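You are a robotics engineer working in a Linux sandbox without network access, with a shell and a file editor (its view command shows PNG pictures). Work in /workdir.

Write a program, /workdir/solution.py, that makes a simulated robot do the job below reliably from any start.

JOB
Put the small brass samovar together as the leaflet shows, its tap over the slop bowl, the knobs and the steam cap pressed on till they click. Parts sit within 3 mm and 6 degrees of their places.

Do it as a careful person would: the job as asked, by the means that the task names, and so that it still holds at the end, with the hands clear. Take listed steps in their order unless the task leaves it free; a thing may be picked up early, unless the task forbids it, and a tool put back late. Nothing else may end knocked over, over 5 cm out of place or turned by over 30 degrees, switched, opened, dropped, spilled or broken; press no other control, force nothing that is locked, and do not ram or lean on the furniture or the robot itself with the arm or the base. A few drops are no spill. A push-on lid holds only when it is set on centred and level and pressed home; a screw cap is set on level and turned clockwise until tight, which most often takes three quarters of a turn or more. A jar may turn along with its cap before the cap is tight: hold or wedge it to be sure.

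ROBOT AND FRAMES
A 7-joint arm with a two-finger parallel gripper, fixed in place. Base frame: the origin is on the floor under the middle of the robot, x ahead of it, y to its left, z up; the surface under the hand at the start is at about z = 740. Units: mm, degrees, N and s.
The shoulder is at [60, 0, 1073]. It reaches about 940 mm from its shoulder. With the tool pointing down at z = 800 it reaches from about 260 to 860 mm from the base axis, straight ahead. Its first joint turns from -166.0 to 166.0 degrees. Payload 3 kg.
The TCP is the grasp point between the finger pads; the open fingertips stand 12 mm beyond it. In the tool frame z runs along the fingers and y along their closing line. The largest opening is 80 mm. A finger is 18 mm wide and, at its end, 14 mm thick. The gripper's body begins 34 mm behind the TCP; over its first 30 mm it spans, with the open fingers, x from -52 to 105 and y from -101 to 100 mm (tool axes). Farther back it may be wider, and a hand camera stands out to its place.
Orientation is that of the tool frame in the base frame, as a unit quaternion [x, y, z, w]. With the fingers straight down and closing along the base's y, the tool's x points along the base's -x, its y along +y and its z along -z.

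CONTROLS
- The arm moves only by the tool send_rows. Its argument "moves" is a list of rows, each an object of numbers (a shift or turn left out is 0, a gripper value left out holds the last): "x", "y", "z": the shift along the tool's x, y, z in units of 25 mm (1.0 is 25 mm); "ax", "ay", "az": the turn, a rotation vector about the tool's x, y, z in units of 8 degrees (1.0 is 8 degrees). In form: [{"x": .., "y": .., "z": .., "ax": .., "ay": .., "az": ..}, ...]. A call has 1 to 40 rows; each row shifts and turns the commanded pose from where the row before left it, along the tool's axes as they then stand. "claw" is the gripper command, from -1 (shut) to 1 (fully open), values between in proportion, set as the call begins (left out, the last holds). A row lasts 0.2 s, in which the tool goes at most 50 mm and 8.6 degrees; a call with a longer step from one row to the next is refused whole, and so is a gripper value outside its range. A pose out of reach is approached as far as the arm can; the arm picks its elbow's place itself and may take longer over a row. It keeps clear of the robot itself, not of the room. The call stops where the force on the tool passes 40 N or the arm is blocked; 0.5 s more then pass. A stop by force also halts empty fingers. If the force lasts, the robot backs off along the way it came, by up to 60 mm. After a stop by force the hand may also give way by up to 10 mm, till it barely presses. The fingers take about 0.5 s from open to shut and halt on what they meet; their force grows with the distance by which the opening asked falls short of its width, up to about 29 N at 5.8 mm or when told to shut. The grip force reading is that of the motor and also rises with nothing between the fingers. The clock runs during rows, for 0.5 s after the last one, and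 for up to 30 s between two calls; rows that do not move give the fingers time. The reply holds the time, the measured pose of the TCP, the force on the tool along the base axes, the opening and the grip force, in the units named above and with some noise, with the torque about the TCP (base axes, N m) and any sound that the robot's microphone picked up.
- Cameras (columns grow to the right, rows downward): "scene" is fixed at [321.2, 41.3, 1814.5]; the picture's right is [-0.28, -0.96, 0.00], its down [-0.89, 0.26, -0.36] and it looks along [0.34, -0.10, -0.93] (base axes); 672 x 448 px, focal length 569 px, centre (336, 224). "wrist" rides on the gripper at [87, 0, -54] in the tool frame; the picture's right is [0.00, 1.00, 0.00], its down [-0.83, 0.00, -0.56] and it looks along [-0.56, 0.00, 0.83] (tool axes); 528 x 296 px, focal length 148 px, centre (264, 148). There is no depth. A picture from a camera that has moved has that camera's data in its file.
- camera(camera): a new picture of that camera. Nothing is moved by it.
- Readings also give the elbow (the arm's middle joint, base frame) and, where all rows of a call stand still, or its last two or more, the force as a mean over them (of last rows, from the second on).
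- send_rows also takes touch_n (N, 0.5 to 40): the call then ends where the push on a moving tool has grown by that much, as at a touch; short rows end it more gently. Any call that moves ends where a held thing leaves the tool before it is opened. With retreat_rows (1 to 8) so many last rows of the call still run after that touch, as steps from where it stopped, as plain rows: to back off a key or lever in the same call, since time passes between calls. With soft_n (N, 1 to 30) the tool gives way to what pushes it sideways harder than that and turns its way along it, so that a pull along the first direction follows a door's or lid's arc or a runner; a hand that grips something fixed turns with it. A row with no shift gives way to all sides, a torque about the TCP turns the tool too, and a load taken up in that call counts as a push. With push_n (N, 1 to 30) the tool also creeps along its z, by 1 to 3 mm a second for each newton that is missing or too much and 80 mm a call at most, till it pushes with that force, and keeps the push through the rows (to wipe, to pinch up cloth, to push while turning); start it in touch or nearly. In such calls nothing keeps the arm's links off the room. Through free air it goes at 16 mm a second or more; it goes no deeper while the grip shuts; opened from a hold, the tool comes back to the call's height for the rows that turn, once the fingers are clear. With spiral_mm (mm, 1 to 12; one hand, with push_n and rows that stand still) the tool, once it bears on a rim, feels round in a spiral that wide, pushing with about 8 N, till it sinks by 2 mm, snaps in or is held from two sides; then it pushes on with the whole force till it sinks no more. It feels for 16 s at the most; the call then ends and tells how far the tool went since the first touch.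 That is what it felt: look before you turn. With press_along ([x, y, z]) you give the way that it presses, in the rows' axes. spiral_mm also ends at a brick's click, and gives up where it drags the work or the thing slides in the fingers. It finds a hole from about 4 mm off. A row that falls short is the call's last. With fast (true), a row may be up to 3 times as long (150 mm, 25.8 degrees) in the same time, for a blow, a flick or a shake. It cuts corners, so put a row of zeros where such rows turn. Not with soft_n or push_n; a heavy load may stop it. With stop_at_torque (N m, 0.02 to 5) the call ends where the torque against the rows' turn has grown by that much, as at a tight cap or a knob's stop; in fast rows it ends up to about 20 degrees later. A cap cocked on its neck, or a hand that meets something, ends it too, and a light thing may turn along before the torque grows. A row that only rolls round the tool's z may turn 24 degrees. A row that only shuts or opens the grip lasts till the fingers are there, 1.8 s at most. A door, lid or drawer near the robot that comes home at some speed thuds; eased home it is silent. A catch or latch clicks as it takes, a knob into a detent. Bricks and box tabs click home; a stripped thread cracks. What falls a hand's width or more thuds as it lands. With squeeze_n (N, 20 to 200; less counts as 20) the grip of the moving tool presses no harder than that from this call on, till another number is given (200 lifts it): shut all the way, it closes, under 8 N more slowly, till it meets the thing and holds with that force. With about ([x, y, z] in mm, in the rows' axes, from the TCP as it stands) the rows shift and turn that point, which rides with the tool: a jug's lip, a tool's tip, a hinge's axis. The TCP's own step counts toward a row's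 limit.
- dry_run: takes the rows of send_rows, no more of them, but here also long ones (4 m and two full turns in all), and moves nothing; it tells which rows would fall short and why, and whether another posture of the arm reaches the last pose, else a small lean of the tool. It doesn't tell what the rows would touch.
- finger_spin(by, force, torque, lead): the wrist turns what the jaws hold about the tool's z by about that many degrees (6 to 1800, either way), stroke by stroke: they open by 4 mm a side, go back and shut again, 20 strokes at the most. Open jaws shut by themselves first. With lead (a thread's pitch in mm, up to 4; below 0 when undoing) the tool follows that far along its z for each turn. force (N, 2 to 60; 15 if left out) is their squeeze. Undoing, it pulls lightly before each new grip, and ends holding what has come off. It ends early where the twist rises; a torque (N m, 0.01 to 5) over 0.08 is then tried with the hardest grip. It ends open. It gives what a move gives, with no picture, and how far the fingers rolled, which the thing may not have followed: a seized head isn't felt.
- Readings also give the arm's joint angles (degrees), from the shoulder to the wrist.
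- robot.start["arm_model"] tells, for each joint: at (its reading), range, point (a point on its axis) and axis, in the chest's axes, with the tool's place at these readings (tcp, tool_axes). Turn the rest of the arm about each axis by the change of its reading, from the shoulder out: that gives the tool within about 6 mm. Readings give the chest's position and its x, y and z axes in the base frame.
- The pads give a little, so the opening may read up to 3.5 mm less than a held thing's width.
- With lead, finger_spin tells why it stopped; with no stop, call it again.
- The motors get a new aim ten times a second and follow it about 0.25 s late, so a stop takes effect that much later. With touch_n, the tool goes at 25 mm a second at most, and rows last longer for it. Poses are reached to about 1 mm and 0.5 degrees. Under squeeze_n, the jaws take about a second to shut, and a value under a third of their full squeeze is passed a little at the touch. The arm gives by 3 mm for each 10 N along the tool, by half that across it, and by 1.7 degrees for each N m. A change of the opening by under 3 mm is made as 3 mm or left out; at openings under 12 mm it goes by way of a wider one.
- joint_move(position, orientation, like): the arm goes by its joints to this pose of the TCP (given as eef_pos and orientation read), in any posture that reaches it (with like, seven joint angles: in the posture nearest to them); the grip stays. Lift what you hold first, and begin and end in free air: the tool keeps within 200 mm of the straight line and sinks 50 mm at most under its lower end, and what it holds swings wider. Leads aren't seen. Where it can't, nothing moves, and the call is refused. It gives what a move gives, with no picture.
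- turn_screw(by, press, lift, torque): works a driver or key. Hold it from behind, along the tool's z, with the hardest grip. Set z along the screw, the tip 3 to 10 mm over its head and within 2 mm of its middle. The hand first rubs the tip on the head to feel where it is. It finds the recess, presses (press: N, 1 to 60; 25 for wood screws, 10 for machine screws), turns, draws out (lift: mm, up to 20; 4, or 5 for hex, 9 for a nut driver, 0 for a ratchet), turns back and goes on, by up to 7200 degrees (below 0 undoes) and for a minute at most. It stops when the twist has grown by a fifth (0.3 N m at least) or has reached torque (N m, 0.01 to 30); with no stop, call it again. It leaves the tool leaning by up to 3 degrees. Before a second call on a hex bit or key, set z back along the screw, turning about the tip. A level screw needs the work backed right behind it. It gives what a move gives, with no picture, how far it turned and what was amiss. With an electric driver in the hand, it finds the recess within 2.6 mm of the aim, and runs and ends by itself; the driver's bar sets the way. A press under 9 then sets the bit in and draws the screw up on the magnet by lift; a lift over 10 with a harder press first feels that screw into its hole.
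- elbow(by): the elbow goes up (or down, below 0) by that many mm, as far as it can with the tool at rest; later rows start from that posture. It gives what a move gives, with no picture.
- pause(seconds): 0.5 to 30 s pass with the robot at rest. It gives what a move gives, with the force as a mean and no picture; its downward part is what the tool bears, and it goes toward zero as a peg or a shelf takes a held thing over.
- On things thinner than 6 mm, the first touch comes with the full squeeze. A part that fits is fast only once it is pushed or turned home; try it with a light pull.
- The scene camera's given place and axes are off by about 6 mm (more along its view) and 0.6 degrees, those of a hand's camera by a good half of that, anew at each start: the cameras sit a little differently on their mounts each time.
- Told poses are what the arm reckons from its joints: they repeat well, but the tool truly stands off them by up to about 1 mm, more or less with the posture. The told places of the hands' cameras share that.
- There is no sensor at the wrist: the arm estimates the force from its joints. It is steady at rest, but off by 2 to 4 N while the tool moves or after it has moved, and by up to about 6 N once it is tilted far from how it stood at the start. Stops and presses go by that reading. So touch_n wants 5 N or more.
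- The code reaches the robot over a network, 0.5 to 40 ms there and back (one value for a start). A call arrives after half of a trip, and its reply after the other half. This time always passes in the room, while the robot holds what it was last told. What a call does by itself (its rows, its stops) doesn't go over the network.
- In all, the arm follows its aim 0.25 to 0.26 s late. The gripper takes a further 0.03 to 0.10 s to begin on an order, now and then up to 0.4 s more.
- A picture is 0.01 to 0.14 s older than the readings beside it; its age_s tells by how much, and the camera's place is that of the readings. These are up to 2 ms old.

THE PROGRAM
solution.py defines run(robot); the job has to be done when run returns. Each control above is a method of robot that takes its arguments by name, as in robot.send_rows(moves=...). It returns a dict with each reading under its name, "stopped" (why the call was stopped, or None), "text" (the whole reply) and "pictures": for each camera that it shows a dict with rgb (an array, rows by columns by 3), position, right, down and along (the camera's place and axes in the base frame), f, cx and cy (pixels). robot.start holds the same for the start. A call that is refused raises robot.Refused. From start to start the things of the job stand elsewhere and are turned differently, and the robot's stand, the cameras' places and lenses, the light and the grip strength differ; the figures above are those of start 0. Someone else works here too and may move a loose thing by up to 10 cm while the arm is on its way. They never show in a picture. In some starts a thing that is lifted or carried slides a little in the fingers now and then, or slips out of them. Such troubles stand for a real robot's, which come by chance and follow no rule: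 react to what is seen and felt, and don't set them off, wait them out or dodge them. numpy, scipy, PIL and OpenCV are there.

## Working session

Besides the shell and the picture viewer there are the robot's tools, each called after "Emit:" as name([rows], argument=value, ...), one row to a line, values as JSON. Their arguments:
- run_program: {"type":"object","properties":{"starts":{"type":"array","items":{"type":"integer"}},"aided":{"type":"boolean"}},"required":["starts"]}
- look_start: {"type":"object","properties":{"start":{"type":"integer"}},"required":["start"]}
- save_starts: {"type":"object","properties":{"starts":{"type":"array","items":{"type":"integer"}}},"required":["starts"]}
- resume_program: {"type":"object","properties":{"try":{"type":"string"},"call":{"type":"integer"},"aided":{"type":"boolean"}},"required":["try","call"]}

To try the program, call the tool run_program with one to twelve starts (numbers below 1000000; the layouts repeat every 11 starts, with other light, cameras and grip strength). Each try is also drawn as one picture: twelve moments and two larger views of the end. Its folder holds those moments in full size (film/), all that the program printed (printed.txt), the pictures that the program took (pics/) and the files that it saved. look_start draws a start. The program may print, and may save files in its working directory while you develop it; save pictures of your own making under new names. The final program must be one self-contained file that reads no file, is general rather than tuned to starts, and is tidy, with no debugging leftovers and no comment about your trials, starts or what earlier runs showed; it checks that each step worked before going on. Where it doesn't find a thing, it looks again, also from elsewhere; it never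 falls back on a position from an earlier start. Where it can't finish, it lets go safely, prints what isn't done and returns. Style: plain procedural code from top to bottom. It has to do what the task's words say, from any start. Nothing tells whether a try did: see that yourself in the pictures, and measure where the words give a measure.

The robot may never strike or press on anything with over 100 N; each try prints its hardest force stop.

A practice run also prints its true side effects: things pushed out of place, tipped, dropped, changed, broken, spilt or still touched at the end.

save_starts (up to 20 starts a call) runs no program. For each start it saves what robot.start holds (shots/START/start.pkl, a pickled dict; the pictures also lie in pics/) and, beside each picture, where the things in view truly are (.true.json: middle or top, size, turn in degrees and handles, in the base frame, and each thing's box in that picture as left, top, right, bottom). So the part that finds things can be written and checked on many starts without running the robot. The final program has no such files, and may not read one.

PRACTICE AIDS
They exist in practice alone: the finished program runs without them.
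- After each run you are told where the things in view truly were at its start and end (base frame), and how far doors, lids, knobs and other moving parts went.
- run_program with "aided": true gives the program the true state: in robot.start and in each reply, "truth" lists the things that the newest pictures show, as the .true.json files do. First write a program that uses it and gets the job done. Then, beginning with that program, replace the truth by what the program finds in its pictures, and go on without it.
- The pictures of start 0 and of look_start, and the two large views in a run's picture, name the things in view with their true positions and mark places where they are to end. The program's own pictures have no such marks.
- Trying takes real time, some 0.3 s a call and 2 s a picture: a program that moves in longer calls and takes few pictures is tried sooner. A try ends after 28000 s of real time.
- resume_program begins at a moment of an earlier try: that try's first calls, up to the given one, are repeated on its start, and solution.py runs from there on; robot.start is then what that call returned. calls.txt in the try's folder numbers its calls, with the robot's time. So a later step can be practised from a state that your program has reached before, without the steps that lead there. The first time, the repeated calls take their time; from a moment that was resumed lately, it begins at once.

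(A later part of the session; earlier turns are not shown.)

Emit:
run_program(starts=[11,12,13,14,15,16,17,18,19,20,21,22], aided=true)

```text
start 11: the program ran to its end; ended at 97 s after 88 calls; force stops 0; side effects: none; picture: runs/015_start11/film.png
truly, at the start (base frame, mm): samovar stand middle [755.0, 3.0, 753.0], turned -100.0 degrees; slop bowl middle [536.0, 48.0, 753.0], turned -57.0 degrees; ash cup middle [545.0, 226.0, 751.0], turned -72.0 degrees; draught collar middle [677.0, 236.0, 762.0], turned -79.0 degrees; fire grate middle [575.0, 394.0, 751.0], turned -100.0 degrees; samovar body middle [835.0, 233.0, 788.0], turned -100.0 degrees; fire tube middle [698.0, 311.0, 808.0], turned -92.0 degrees; tap key middle [549.0, -100.0, 772.0], turned -86.0 degrees; rim ring middle [858.0, -186.0, 748.0], turned -90.0 degrees; brass lid middle [838.0, -334.0, 753.0], turned -65.0 degrees; samovar crown middle [737.0, -151.0, 760.0], turned -89.0 degrees; flowered teapot middle [688.0, -262.0, 768.0], turned -85.0 degrees; leaf sieve middle [717.0, -369.0, 760.0], turned -85.0 degrees; china lid middle [557.0, -360.0, 754.0], turned -92.0 degrees; lid knob middle [648.0, -145.0, 751.0], turned -59.0 degrees; lid knob middle [470.0, -188.0, 751.0], turned -96.0 degrees
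truly, at the end (base frame, mm): samovar stand middle [798.0, 34.0, 753.0], turned -98.0 degrees; slop bowl middle [536.0, 48.0, 753.0], turned -57.0 degrees; ash cup middle [545.0, 226.0, 751.0], turned -72.0 degrees; draught collar middle [677.0, 236.0, 762.0], turned -79.0 degrees; fire grate middle [575.0, 394.0, 751.0], turned -100.0 degrees; samovar body middle [835.0, 233.0, 788.0], turned -100.0 degrees; fire tube middle [698.0, 311.0, 808.0], turned -92.0 degrees; tap key middle [549.0, -100.0, 772.0], turned -86.0 degrees; rim ring middle [858.0, -186.0, 748.0], turned -90.0 degrees; brass lid middle [838.0, -334.0, 753.0], turned -65.0 degrees; samovar crown middle [737.0, -151.0, 760.0], turned -89.0 degrees; flowered teapot middle [688.0, -262.0, 768.0], turned -85.0 degrees; leaf sieve middle [717.0, -369.0, 760.0], turned -85.0 degrees; china lid middle [557.0, -360.0, 754.0], turned -92.0 degrees; lid knob middle [648.0, -145.0, 751.0], turned -59.0 degrees; lid knob middle [470.0, -188.0, 751.0], turned -96.0 degrees
pictures 43 cpu 2

start 12: the program ran to its end; ended at 98 s after 82 calls; force stops 0; side effects: none; picture: runs/015_start12/film.png
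truly, at the start (base frame, mm): samovar stand middle [792.0, 18.0, 753.0], turned -85.0 degrees; slop bowl middle [617.0, 101.0, 753.0], turned -71.0 degrees; ash cup middle [498.0, 184.0, 751.0], turned -65.0 degrees; draught collar middle [481.0, 264.0, 762.0], turned -114.0 degrees; fire grate middle [608.0, 349.0, 751.0], turned -123.0 degrees; samovar body middle [793.0, 219.0, 788.0], turned -87.0 degrees; fire tube middle [733.0, 405.0, 808.0], turned -71.0 degrees; tap key middle [505.0, -29.0, 772.0], turned -117.0 degrees; rim ring middle [838.0, -194.0, 748.0], turned -81.0 degrees; brass lid middle [845.0, -346.0, 753.0], turned -89.0 degrees; samovar crown middle [611.0, -96.0, 760.0], turned -69.0 degrees; flowered teapot middle [679.0, -257.0, 768.0], turned -104.0 degrees; leaf sieve middle [730.0, -368.0, 760.0], turned -87.0 degrees; china lid middle [496.0, -365.0, 754.0], turned -59.0 degrees; lid knob middle [495.0, -136.0, 751.0], turned -74.0 degrees; lid knob middle [602.0, -224.0, 751.0], turned -73.0 degrees
truly, at the end (base frame, mm): samovar stand middle [792.0, 18.0, 753.0], turned -85.0 degrees; slop bowl middle [617.0, 101.0, 753.0], turned -71.0 degrees; ash cup middle [498.0, 184.0, 751.0], turned -65.0 degrees; draught collar middle [481.0, 264.0, 762.0], turned -114.0 degrees; fire grate middle [608.0, 349.0, 751.0], turned -123.0 degrees; samovar body middle [793.0, 219.0, 788.0], turned -87.0 degrees; fire tube middle [733.0, 405.0, 808.0], turned -71.0 degrees; rim ring middle [838.0, -194.0, 748.0], turned -81.0 degrees; brass lid middle [845.0, -346.0, 753.0], turned -89.0 degrees; samovar crown middle [611.0, -96.0, 760.0], turned -69.0 degrees; flowered teapot middle [679.0, -257.0, 768.0], turned -104.0 degrees; leaf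 sieve middle [730.0, -368.0, 760.0], turned -87.0 degrees; china lid middle [496.0, -365.0, 754.0], turned -59.0 degrees
pictures 40 cpu 2

start 13: the program ran to its end; ended at 100 s after 88 calls; force stops 0; side effects: none; picture: runs/015_start13/film.png
truly, at the start (base frame, mm): samovar stand middle [771.0, -14.0, 753.0], turned -92.0 degrees; slop bowl middle [531.0, 25.0, 753.0], turned -62.0 degrees; ash cup middle [503.0, 168.0, 751.0], turned -87.0 degrees; draught collar middle [536.0, 309.0, 762.0], turned -99.0 degrees; fire grate middle [499.0, 399.0, 751.0], turned -126.0 degrees; samovar body middle [738.0, 225.0, 788.0], turned -87.0 degrees; fire tube middle [898.0, 268.0, 808.0], turned -101.0 degrees; tap key middle [591.0, -123.0, 772.0], turned -81.0 degrees; rim ring middle [831.0, -190.0, 748.0], turned -82.0 degrees; brass lid middle [801.0, -343.0, 753.0], turned -80.0 degrees; samovar crown middle [698.0, -146.0, 760.0], turned -89.0 degrees; flowered teapot middle [656.0, -285.0, 768.0], turned -91.0 degrees; leaf sieve middle [682.0, -390.0, 760.0], turned -81.0 degrees; china lid middle [497.0, -284.0, 754.0], turned -67.0 degrees; lid knob middle [497.0, -101.0, 751.0], turned -126.0 degrees; lid knob middle [534.0, -222.0, 751.0], turned -94.0 degrees
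truly, at the end (base frame, mm): samovar stand middle [771.0, -14.0, 753.0], turned -92.0 degrees; slop bowl middle [531.0, 25.0, 753.0], turned -62.0 degrees; ash cup middle [503.0, 168.0, 751.0], turned -87.0 degrees; draught collar middle [536.0, 309.0, 762.0], turned -99.0 degrees; fire grate middle [499.0, 399.0, 751.0], turned -126.0 degrees; samovar body middle [738.0, 225.0, 788.0], turned -87.0 degrees; fire tube middle [898.0, 268.0, 808.0], turned -101.0 degrees; tap key middle [591.0, -123.0, 772.0], turned -81.0 degrees; rim ring middle [831.0, -190.0, 748.0], turned -82.0 degrees; brass lid middle [801.0, -343.0, 753.0], turned -80.0 degrees; samovar crown middle [698.0, -146.0, 760.0], turned -89.0 degrees; flowered teapot middle [656.0, -285.0, 768.0], turned -91.0 degrees; leaf sieve middle [682.0, -390.0, 760.0], turned -81.0 degrees; china lid middle [497.0, -284.0, 754.0], turned -67.0 degrees; lid knob middle [497.0, -101.0, 751.0], turned -126.0 degrees; lid knob middle [534.0, -222.0, 751.0], turned -94.0 degrees
pictures 43 cpu 2

start 14: the program ran to its end; ended at 99 s after 88 calls; force stops 1, the hardest at 40 N; side effects: none; picture: runs/015_start14/film.png
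truly, at the start (base frame, mm): samovar stand middle [751.0, 9.0, 753.0], turned -87.0 degrees; slop bowl middle [570.0, 50.0, 753.0], turned -83.0 degrees; ash cup middle [670.0, 196.0, 751.0], turned -93.0 degrees; draught collar middle [511.0, 278.0, 762.0], turned -102.0 degrees; fire grate middle [641.0, 348.0, 751.0], turned -67.0 degrees; samovar body middle [817.0, 228.0, 788.0], turned -98.0 degrees; fire tube middle [697.0, 420.0, 808.0], turned -101.0 degrees; tap key middle [568.0, -79.0, 772.0], turned -112.0 degrees; rim ring middle [845.0, -158.0, 748.0], turned -100.0 degrees; brass lid middle [839.0, -352.0, 753.0], turned -105.0 degrees; samovar crown middle [705.0, -131.0, 760.0], turned -88.0 degrees; flowered teapot middle [698.0, -272.0, 768.0], turned -100.0 degrees; leaf sieve middle [703.0, -416.0, 760.0], turned -119.0 degrees; china lid middle [475.0, -342.0, 754.0], turned -63.0 degrees; lid knob middle [554.0, -140.0, 751.0], turned -95.0 degrees; lid knob middle [573.0, -287.0, 751.0], turned -75.0 degrees
truly, at the end (base frame, mm): samovar stand middle [751.0, 9.0, 753.0], turned -87.0 degrees; slop bowl middle [570.0, 50.0, 753.0], turned -83.0 degrees; ash cup middle [670.0, 196.0, 751.0], turned -93.0 degrees; fire grate middle [641.0, 348.0, 751.0], turned -67.0 degrees; samovar body middle [817.0, 228.0, 788.0], turned -98.0 degrees; fire tube middle [697.0, 420.0, 808.0], turned -101.0 degrees; tap key middle [568.0, -78.0, 772.0], turned -112.0 degrees; rim ring middle [845.0, -158.0, 748.0], turned -100.0 degrees; brass lid middle [839.0, -352.0, 753.0], turned -105.0 degrees; samovar crown middle [705.0, -131.0, 760.0], turned -88.0 degrees; flowered teapot middle [698.0, -272.0, 768.0], turned -100.0 degrees; leaf sieve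 middle [703.0, -416.0, 760.0], turned -119.0 degrees; china lid middle [475.0, -342.0, 754.0], turned -63.0 degrees; lid knob middle [554.0, -140.0, 751.0], turned -95.0 degrees; lid knob middle [573.0, -287.0, 751.0], turned -75.0 degrees; steam cap middle [647.0, -176.0, 749.0], turned -77.0 degrees
   [56] send_ {} t 63.7 [553.9, -140.1, 808.1] F [-0.8, 1.6, 1.0] M [-0.26, 0.1, 0.09] w 79.9 0.1 q [-8, 22, -7, 134, 7, 24, -5] | stopped in row 4: the force on the tool passed its limit at 40 N (the readings are from af 
pictures 43 cpu 2

start 15: the program ran to its end; ended at 100 s after 88 calls; force stops 0; side effects: none; picture: runs/015_start15/film.png
truly, at the start (base frame, mm): samovar stand middle [713.0, 12.0, 753.0], turned -90.0 degrees; slop bowl middle [534.0, 45.0, 753.0], turned -121.0 degrees; ash cup middle [550.0, 252.0, 751.0], turned -117.0 degrees; draught collar middle [465.0, 249.0, 762.0], turned -129.0 degrees; fire grate middle [574.0, 439.0, 751.0], turned -67.0 degrees; samovar body middle [753.0, 223.0, 788.0], turned -85.0 degrees; fire tube middle [844.0, 363.0, 808.0], turned -93.0 degrees; tap key middle [534.0, -88.0, 772.0], turned -118.0 degrees; rim ring middle [840.0, -166.0, 748.0], turned -87.0 degrees; brass lid middle [834.0, -345.0, 753.0], turned -88.0 degrees; samovar crown middle [630.0, -126.0, 760.0], turned -60.0 degrees; flowered teapot middle [705.0, -258.0, 768.0], turned -87.0 degrees; leaf sieve middle [674.0, -432.0, 760.0], turned -105.0 degrees; china lid middle [532.0, -388.0, 754.0], turned -84.0 degrees; lid knob middle [628.0, -224.0, 751.0], turned -82.0 degrees; lid knob middle [484.0, -168.0, 751.0], turned -109.0 degrees
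truly, at the end (base frame, mm): samovar stand middle [713.0, 12.0, 753.0], turned -90.0 degrees; slop bowl middle [534.0, 45.0, 753.0], turned -121.0 degrees; ash cup middle [550.0, 252.0, 751.0], turned -117.0 degrees; draught collar middle [465.0, 249.0, 762.0], turned -129.0 degrees; fire grate middle [574.0, 439.0, 751.0], turned -67.0 degrees; samovar body middle [753.0, 223.0, 788.0], turned -85.0 degrees; fire tube middle [844.0, 363.0, 808.0], turned -93.0 degrees; tap key middle [534.0, -88.0, 772.0], turned -118.0 degrees; rim ring middle [840.0, -166.0, 748.0], turned -87.0 degrees; brass lid middle [834.0, -345.0, 753.0], turned -88.0 degrees; samovar crown middle [630.0, -126.0, 760.0], turned -60.0 degrees; flowered teapot middle [705.0, -258.0, 768.0], turned -87.0 degrees; leaf sieve middle [674.0, -432.0, 760.0], turned -105.0 degrees; china lid middle [532.0, -388.0, 754.0], turned -84.0 degrees; lid knob middle [628.0, -224.0, 751.0], turned -82.0 degrees; lid knob middle [484.0, -168.0, 751.0], turned -109.0 degrees
pictures 43 cpu 2

start 16: the program ran to its end; ended at 103 s after 88 calls; force stops 0; side effects: none; picture: runs/015_start16/film.png
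truly, at the start (base frame, mm): samovar stand middle [693.0, 6.0, 753.0], turned -92.0 degrees; slop bowl middle [527.0, 56.0, 753.0], turned -68.0 degrees; ash cup middle [611.0, 184.0, 751.0], turned -119.0 degrees; draught collar middle [486.0, 268.0, 762.0], turned -78.0 degrees; fire grate middle [637.0, 361.0, 751.0], turned -92.0 degrees; samovar body middle [758.0, 208.0, 788.0], turned -110.0 degrees; fire tube middle [750.0, 437.0, 808.0], turned -88.0 degrees; tap key middle [513.0, -41.0, 772.0], turned -84.0 degrees; rim ring middle [825.0, -171.0, 748.0], turned -104.0 degrees; brass lid middle [856.0, -335.0, 753.0], turned -98.0 degrees; samovar crown middle [644.0, -133.0, 760.0], turned -92.0 degrees; flowered teapot middle [649.0, -249.0, 768.0], turned -88.0 degrees; leaf sieve middle [710.0, -426.0, 760.0], turned -121.0 degrees; china lid middle [461.0, -360.0, 754.0], turned -64.0 degrees; lid knob middle [543.0, -229.0, 751.0], turned -88.0 degrees; lid knob middle [479.0, -174.0, 751.0], turned -106.0 degrees
truly, at the end (base frame, mm): samovar stand middle [693.0, 6.0, 753.0], turned -92.0 degrees; slop bowl middle [527.0, 56.0, 753.0], turned -68.0 degrees; draught collar middle [486.0, 268.0, 762.0], turned -78.0 degrees; samovar body middle [758.0, 208.0, 788.0], turned -110.0 degrees; fire tube middle [750.0, 437.0, 808.0], turned -88.0 degrees; tap key middle [513.0, -41.0, 772.0], turned -84.0 degrees; rim ring middle [825.0, -171.0, 748.0], turned -104.0 degrees; brass lid middle [856.0, -335.0, 753.0], turned -98.0 degrees; samovar crown middle [644.0, -133.0, 760.0], turned -92.0 degrees; flowered teapot middle [649.0, -249.0, 768.0], turned -88.0 degrees; leaf sieve middle [710.0, -426.0, 760.0], turned -121.0 degrees; china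 lid middle [461.0, -360.0, 754.0], turned -64.0 degrees; lid knob middle [543.0, -229.0, 751.0], turned -88.0 degrees; lid knob middle [479.0, -174.0, 751.0], turned -106.0 degrees; steam cap middle [515.0, -265.0, 749.0], turned -118.0 degrees
pictures 43 cpu 2

start 17: the program ran to its end; ended at 101 s after 86 calls; force stops 0; side effects: none; picture: runs/015_start17/film.png
truly, at the start (base frame, mm): samovar stand middle [756.0, -12.0, 753.0], turned -91.0 degrees; slop bowl middle [620.0, 121.0, 753.0], turned -82.0 degrees; ash cup middle [628.0, 247.0, 751.0], turned -94.0 degrees; draught collar middle [489.0, 246.0, 762.0], turned -67.0 degrees; fire grate middle [498.0, 382.0, 751.0], turned -72.0 degrees; samovar body middle [786.0, 225.0, 788.0], turned -80.0 degrees; fire tube middle [831.0, 391.0, 808.0], turned -107.0 degrees; tap key middle [526.0, 17.0, 772.0], turned -114.0 degrees; rim ring middle [805.0, -186.0, 748.0], turned -95.0 degrees; brass lid middle [834.0, -335.0, 753.0], turned -113.0 degrees; samovar crown middle [671.0, -145.0, 760.0], turned -95.0 degrees; flowered teapot middle [657.0, -260.0, 768.0], turned -101.0 degrees; leaf sieve middle [705.0, -403.0, 760.0], turned -69.0 degrees; china lid middle [484.0, -274.0, 754.0], turned -125.0 degrees; lid knob middle [577.0, -126.0, 751.0], turned -67.0 degrees; lid knob middle [573.0, -205.0, 751.0], turned -97.0 degrees
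truly, at the end (base frame, mm): samovar stand middle [756.0, -12.0, 753.0], turned -91.0 degrees; slop bowl middle [620.0, 121.0, 753.0], turned -82.0 degrees; ash cup middle [628.0, 247.0, 751.0], turned -94.0 degrees; draught collar middle [489.0, 246.0, 762.0], turned -67.0 degrees; fire grate middle [498.0, 382.0, 751.0], turned -72.0 degrees; samovar body middle [786.0, 225.0, 788.0], turned -80.0 degrees; fire tube middle [831.0, 391.0, 808.0], turned -107.0 degrees; tap key middle [526.0, 17.0, 772.0], turned -114.0 degrees; rim ring middle [805.0, -186.0, 748.0], turned -95.0 degrees; brass lid middle [834.0, -335.0, 753.0], turned -113.0 degrees; samovar crown middle [671.0, -145.0, 760.0], turned -95.0 degrees; flowered teapot middle [657.0, -260.0, 768.0], turned -101.0 degrees; leaf sieve middle [705.0, -403.0, 760.0], turned -69.0 degrees; china lid middle [484.0, -274.0, 754.0], turned -125.0 degrees; lid knob middle [577.0, -126.0, 751.0], turned -67.0 degrees; lid knob middle [573.0, -205.0, 751.0], turned -97.0 degrees
pictures 42 cpu 2

start 18: the program ran to its end; ended at 101 s after 86 calls; force stops 0; side effects: none; picture: runs/015_start18/film.png
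truly, at the start (base frame, mm): samovar stand middle [745.0, 4.0, 753.0], turned -88.0 degrees; slop bowl middle [542.0, 121.0, 753.0], turned -114.0 degrees; ash cup middle [636.0, 200.0, 751.0], turned -72.0 degrees; draught collar middle [524.0, 323.0, 762.0], turned -69.0 degrees; fire grate middle [568.0, 411.0, 751.0], turned -63.0 degrees; samovar body middle [791.0, 227.0, 788.0], turned -79.0 degrees; fire tube middle [709.0, 390.0, 808.0], turned -65.0 degrees; tap key middle [515.0, -46.0, 772.0], turned -103.0 degrees; rim ring middle [835.0, -212.0, 748.0], turned -78.0 degrees; brass lid middle [836.0, -355.0, 753.0], turned -86.0 degrees; samovar crown middle [628.0, -123.0, 760.0], turned -98.0 degrees; flowered teapot middle [655.0, -256.0, 768.0], turned -94.0 degrees; leaf sieve middle [700.0, -397.0, 760.0], turned -118.0 degrees; china lid middle [523.0, -349.0, 754.0], turned -114.0 degrees; lid knob middle [543.0, -142.0, 751.0], turned -80.0 degrees; lid knob middle [485.0, -150.0, 751.0], turned -98.0 degrees
truly, at the end (base frame, mm): samovar stand middle [745.0, 4.0, 753.0], turned -88.0 degrees; slop bowl middle [542.0, 121.0, 753.0], turned -114.0 degrees; ash cup middle [636.0, 200.0, 751.0], turned -72.0 degrees; draught collar middle [524.0, 323.0, 762.0], turned -69.0 degrees; fire grate middle [568.0, 411.0, 751.0], turned -63.0 degrees; samovar body middle [791.0, 227.0, 788.0], turned -79.0 degrees; fire tube middle [709.0, 390.0, 808.0], turned -65.0 degrees; tap key middle [515.0, -46.0, 772.0], turned -103.0 degrees; rim ring middle [835.0, -212.0, 748.0], turned -78.0 degrees; brass lid middle [836.0, -355.0, 753.0], turned -86.0 degrees; samovar crown middle [628.0, -123.0, 760.0], turned -98.0 degrees; flowered teapot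 middle [655.0, -256.0, 768.0], turned -94.0 degrees; leaf sieve middle [700.0, -397.0, 760.0], turned -118.0 degrees; china lid middle [523.0, -349.0, 754.0], turned -114.0 degrees; lid knob middle [543.0, -142.0, 751.0], turned -80.0 degrees; lid knob middle [485.0, -150.0, 751.0], turned -98.0 degrees
pictures 42 cpu 2

start 19: the program ran to its end; ended at 98 s after 86 calls; force stops 0; side effects: none; picture: runs/015_start19/film.png
truly, at the start (base frame, mm): samovar stand middle [719.0, 13.0, 753.0], turned -89.0 degrees; slop bowl middle [539.0, 113.0, 753.0], turned -85.0 degrees; ash cup middle [527.0, 233.0, 751.0], turned -70.0 degrees; draught collar middle [606.0, 319.0, 762.0], turned -62.0 degrees; fire grate middle [707.0, 448.0, 751.0], turned -62.0 degrees; samovar body middle [771.0, 221.0, 788.0], turned -109.0 degrees; fire tube middle [696.0, 370.0, 808.0], turned -110.0 degrees; tap key middle [525.0, -21.0, 772.0], turned -94.0 degrees; rim ring middle [842.0, -151.0, 748.0], turned -63.0 degrees; brass lid middle [815.0, -335.0, 753.0], turned -57.0 degrees; samovar crown middle [676.0, -108.0, 760.0], turned -82.0 degrees; flowered teapot middle [664.0, -251.0, 768.0], turned -104.0 degrees; leaf sieve middle [658.0, -362.0, 760.0], turned -83.0 degrees; china lid middle [486.0, -298.0, 754.0], turned -96.0 degrees; lid knob middle [575.0, -166.0, 751.0], turned -59.0 degrees; lid knob middle [575.0, -275.0, 751.0], turned -112.0 degrees
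truly, at the end (base frame, mm): samovar stand middle [719.0, 13.0, 753.0], turned -89.0 degrees; slop bowl middle [539.0, 113.0, 753.0], turned -85.0 degrees; ash cup middle [527.0, 233.0, 751.0], turned -70.0 degrees; draught collar middle [606.0, 319.0, 762.0], turned -62.0 degrees; fire grate middle [707.0, 448.0, 751.0], turned -62.0 degrees; samovar body middle [771.0, 221.0, 788.0], turned -109.0 degrees; fire tube middle [696.0, 370.0, 808.0], turned -110.0 degrees; tap key middle [525.0, -21.0, 772.0], turned -94.0 degrees; rim ring middle [842.0, -151.0, 748.0], turned -63.0 degrees; brass lid middle [815.0, -335.0, 753.0], turned -57.0 degrees; samovar crown middle [676.0, -108.0, 760.0], turned -82.0 degrees; flowered teapot middle [664.0, -251.0, 768.0], turned -104.0 degrees; leaf sieve middle [658.0, -362.0, 760.0], turned -83.0 degrees; china lid middle [486.0, -298.0, 754.0], turned -96.0 degrees; lid knob middle [575.0, -166.0, 751.0], turned -59.0 degrees; lid knob middle [575.0, -275.0, 751.0], turned -112.0 degrees
pictures 42 cpu 2

start 20: the program ran to its end; ended at 103 s after 88 calls; force stops 0; side effects: none; picture: runs/015_start20/film.png
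truly, at the start (base frame, mm): samovar stand middle [740.0, 10.0, 753.0], turned -86.0 degrees; slop bowl middle [543.0, 4.0, 753.0], turned -89.0 degrees; ash cup middle [471.0, 168.0, 751.0], turned -56.0 degrees; draught collar middle [491.0, 296.0, 762.0], turned -84.0 degrees; fire grate middle [630.0, 315.0, 751.0], turned -70.0 degrees; samovar body middle [808.0, 222.0, 788.0], turned -118.0 degrees; fire tube middle [732.0, 431.0, 808.0], turned -122.0 degrees; tap key middle [569.0, -74.0, 772.0], turned -97.0 degrees; rim ring middle [849.0, -149.0, 748.0], turned -99.0 degrees; brass lid middle [798.0, -339.0, 753.0], turned -88.0 degrees; samovar crown middle [697.0, -141.0, 760.0], turned -85.0 degrees; flowered teapot middle [668.0, -259.0, 768.0], turned -95.0 degrees; leaf sieve middle [671.0, -374.0, 760.0], turned -80.0 degrees; china lid middle [557.0, -400.0, 754.0], turned -79.0 degrees; lid knob middle [499.0, -110.0, 751.0], turned -60.0 degrees; lid knob middle [629.0, -147.0, 751.0], turned -88.0 degrees
truly, at the end (base frame, mm): samovar stand middle [740.0, 10.0, 753.0], turned -86.0 degrees; slop bowl middle [543.0, 4.0, 753.0], turned -89.0 degrees; ash cup middle [471.0, 168.0, 751.0], turned -56.0 degrees; draught collar middle [491.0, 296.0, 762.0], turned -84.0 degrees; fire grate middle [630.0, 315.0, 751.0], turned -70.0 degrees; samovar body middle [808.0, 222.0, 788.0], turned -118.0 degrees; fire tube middle [732.0, 431.0, 808.0], turned -122.0 degrees; tap key middle [569.0, -74.0, 772.0], turned -97.0 degrees; rim ring middle [849.0, -149.0, 748.0], turned -99.0 degrees; brass lid middle [798.0, -339.0, 753.0], turned -88.0 degrees; samovar crown middle [697.0, -141.0, 760.0], turned -85.0 degrees; flowered teapot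 middle [621.0, -222.0, 768.0], turned -96.0 degrees; leaf sieve middle [671.0, -374.0, 760.0], turned -80.0 degrees; china lid middle [557.0, -400.0, 754.0], turned -79.0 degrees; lid knob middle [499.0, -110.0, 751.0], turned -60.0 degrees; lid knob middle [629.0, -147.0, 751.0], turned -88.0 degrees
pictures 43 cpu 2

start 21: the program ran to its end; ended at 105 s after 88 calls; force stops 0; side effects: none; picture: runs/015_start21/film.png
truly, at the start (base frame, mm): samovar stand middle [724.0, 15.0, 753.0], turned -90.0 degrees; slop bowl middle [568.0, 62.0, 753.0], turned -100.0 degrees; ash cup middle [631.0, 195.0, 751.0], turned -92.0 degrees; draught collar middle [539.0, 305.0, 762.0], turned -119.0 degrees; fire grate middle [632.0, 406.0, 751.0], turned -88.0 degrees; samovar body middle [776.0, 198.0, 788.0], turned -95.0 degrees; fire tube middle [810.0, 391.0, 808.0], turned -127.0 degrees; tap key middle [527.0, -41.0, 772.0], turned -82.0 degrees; rim ring middle [802.0, -167.0, 748.0], turned -82.0 degrees; brass lid middle [804.0, -375.0, 753.0], turned -80.0 degrees; samovar crown middle [688.0, -118.0, 760.0], turned -92.0 degrees; flowered teapot middle [672.0, -247.0, 768.0], turned -88.0 degrees; leaf sieve middle [694.0, -386.0, 760.0], turned -112.0 degrees; china lid middle [580.0, -386.0, 754.0], turned -56.0 degrees; lid knob middle [466.0, -84.0, 751.0], turned -121.0 degrees; lid knob middle [621.0, -147.0, 751.0], turned -63.0 degrees
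truly, at the end (base frame, mm): samovar stand middle [724.0, 15.0, 753.0], turned -90.0 degrees; slop bowl middle [568.0, 62.0, 753.0], turned -100.0 degrees; ash cup middle [631.0, 195.0, 751.0], turned -92.0 degrees; draught collar middle [539.0, 305.0, 762.0], turned -119.0 degrees; fire grate middle [632.0, 406.0, 751.0], turned -88.0 degrees; samovar body middle [776.0, 198.0, 788.0], turned -95.0 degrees; fire tube middle [810.0, 391.0, 808.0], turned -127.0 degrees; tap key middle [527.0, -41.0, 772.0], turned -82.0 degrees; rim ring middle [802.0, -167.0, 748.0], turned -82.0 degrees; brass lid middle [804.0, -375.0, 753.0], turned -80.0 degrees; samovar crown middle [688.0, -118.0, 760.0], turned -92.0 degrees; flowered teapot middle [672.0, -247.0, 768.0], turned -88.0 degrees; leaf sieve middle [694.0, -386.0, 760.0], turned -112.0 degrees; china lid middle [580.0, -386.0, 754.0], turned -56.0 degrees; lid knob middle [466.0, -84.0, 751.0], turned -121.0 degrees; lid knob middle [621.0, -147.0, 751.0], turned -63.0 degrees
pictures 43 cpu 2

start 22: the program ran to its end; ended at 100 s after 88 calls; force stops 0; side effects: none; picture: runs/015_start22/film.png
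truly, at the start (base frame, mm): samovar stand middle [755.0, 3.0, 753.0], turned -100.0 degrees; slop bowl middle [536.0, 48.0, 753.0], turned -57.0 degrees; ash cup middle [545.0, 226.0, 751.0], turned -72.0 degrees; draught collar middle [677.0, 236.0, 762.0], turned -79.0 degrees; fire grate middle [575.0, 394.0, 751.0], turned -100.0 degrees; samovar body middle [835.0, 233.0, 788.0], turned -100.0 degrees; fire tube middle [698.0, 311.0, 808.0], turned -92.0 degrees; tap key middle [549.0, -100.0, 772.0], turned -86.0 degrees; rim ring middle [858.0, -186.0, 748.0], turned -90.0 degrees; brass lid middle [838.0, -334.0, 753.0], turned -65.0 degrees; samovar crown middle [737.0, -151.0, 760.0], turned -89.0 degrees; flowered teapot middle [688.0, -262.0, 768.0], turned -85.0 degrees; leaf sieve middle [717.0, -369.0, 760.0], turned -85.0 degrees; china lid middle [557.0, -360.0, 754.0], turned -92.0 degrees; lid knob middle [648.0, -145.0, 751.0], turned -59.0 degrees; lid knob middle [470.0, -188.0, 751.0], turned -96.0 degrees
truly, at the end (base frame, mm): samovar stand middle [755.0, 3.0, 753.0], turned -100.0 degrees; slop bowl middle [536.0, 48.0, 753.0], turned -57.0 degrees; ash cup middle [545.0, 226.0, 751.0], turned -72.0 degrees; draught collar middle [677.0, 236.0, 762.0], turned -79.0 degrees; fire grate middle [575.0, 394.0, 751.0], turned -100.0 degrees; samovar body middle [835.0, 233.0, 788.0], turned -100.0 degrees; fire tube middle [698.0, 311.0, 808.0], turned -92.0 degrees; tap key middle [549.0, -100.0, 772.0], turned -86.0 degrees; rim ring middle [858.0, -186.0, 748.0], turned -90.0 degrees; brass lid middle [838.0, -334.0, 753.0], turned -65.0 degrees; samovar crown middle [737.0, -151.0, 760.0], turned -89.0 degrees; flowered teapot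 middle [688.0, -262.0, 768.0], turned -85.0 degrees; leaf sieve middle [717.0, -369.0, 760.0], turned -85.0 degrees; china lid middle [557.0, -360.0, 754.0], turned -92.0 degrees; lid knob middle [648.0, -145.0, 751.0], turned -59.0 degrees; lid knob middle [470.0, -188.0, 751.0], turned -96.0 degrees
pictures 43 cpu 2
```

```bash
cd /workdir; ls; ls src runs; wc -l src/*; cat mk.sh
```

```text
ba.py
base0.py
corr.pkl
dev.py
devtail.py
grid.py
lib.py
mk.sh
ml.py
mont.py
pics
runs
sheet.py
shots
solution.py
src
start0
t1.py
t2.py
t3.py
x0.py
x1.py
x2.py
runs:
002_start1
003_start0
004_start8
005_start0
006_start4
007_start4
008_start4
009_start4
010_start4
011_start4
012_start4
013_start4
014_start4
015_start11
015_start12
015_start13
015_start14
015_start15
015_start16
015_start17
015_start18
015_start19
015_start20
015_start21
015_start22

src:
a_head.py
b_models.py
c_vision.py
d_fit.py
e_motion.py
   10 src/a_head.py
   79 src/b_models.py
  187 src/c_vision.py
   69 src/d_fit.py
   76 src/e_motion.py
  421 total
#!/bin/bash
# usage: mk.sh [extra files]  -> solution.py with dev logging
cd /workdir; cat src/[a-z]_*.py "$@" devtail.py > solution.py; python3 -c "import ast;ast.parse(open('solution.py').read())"
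```

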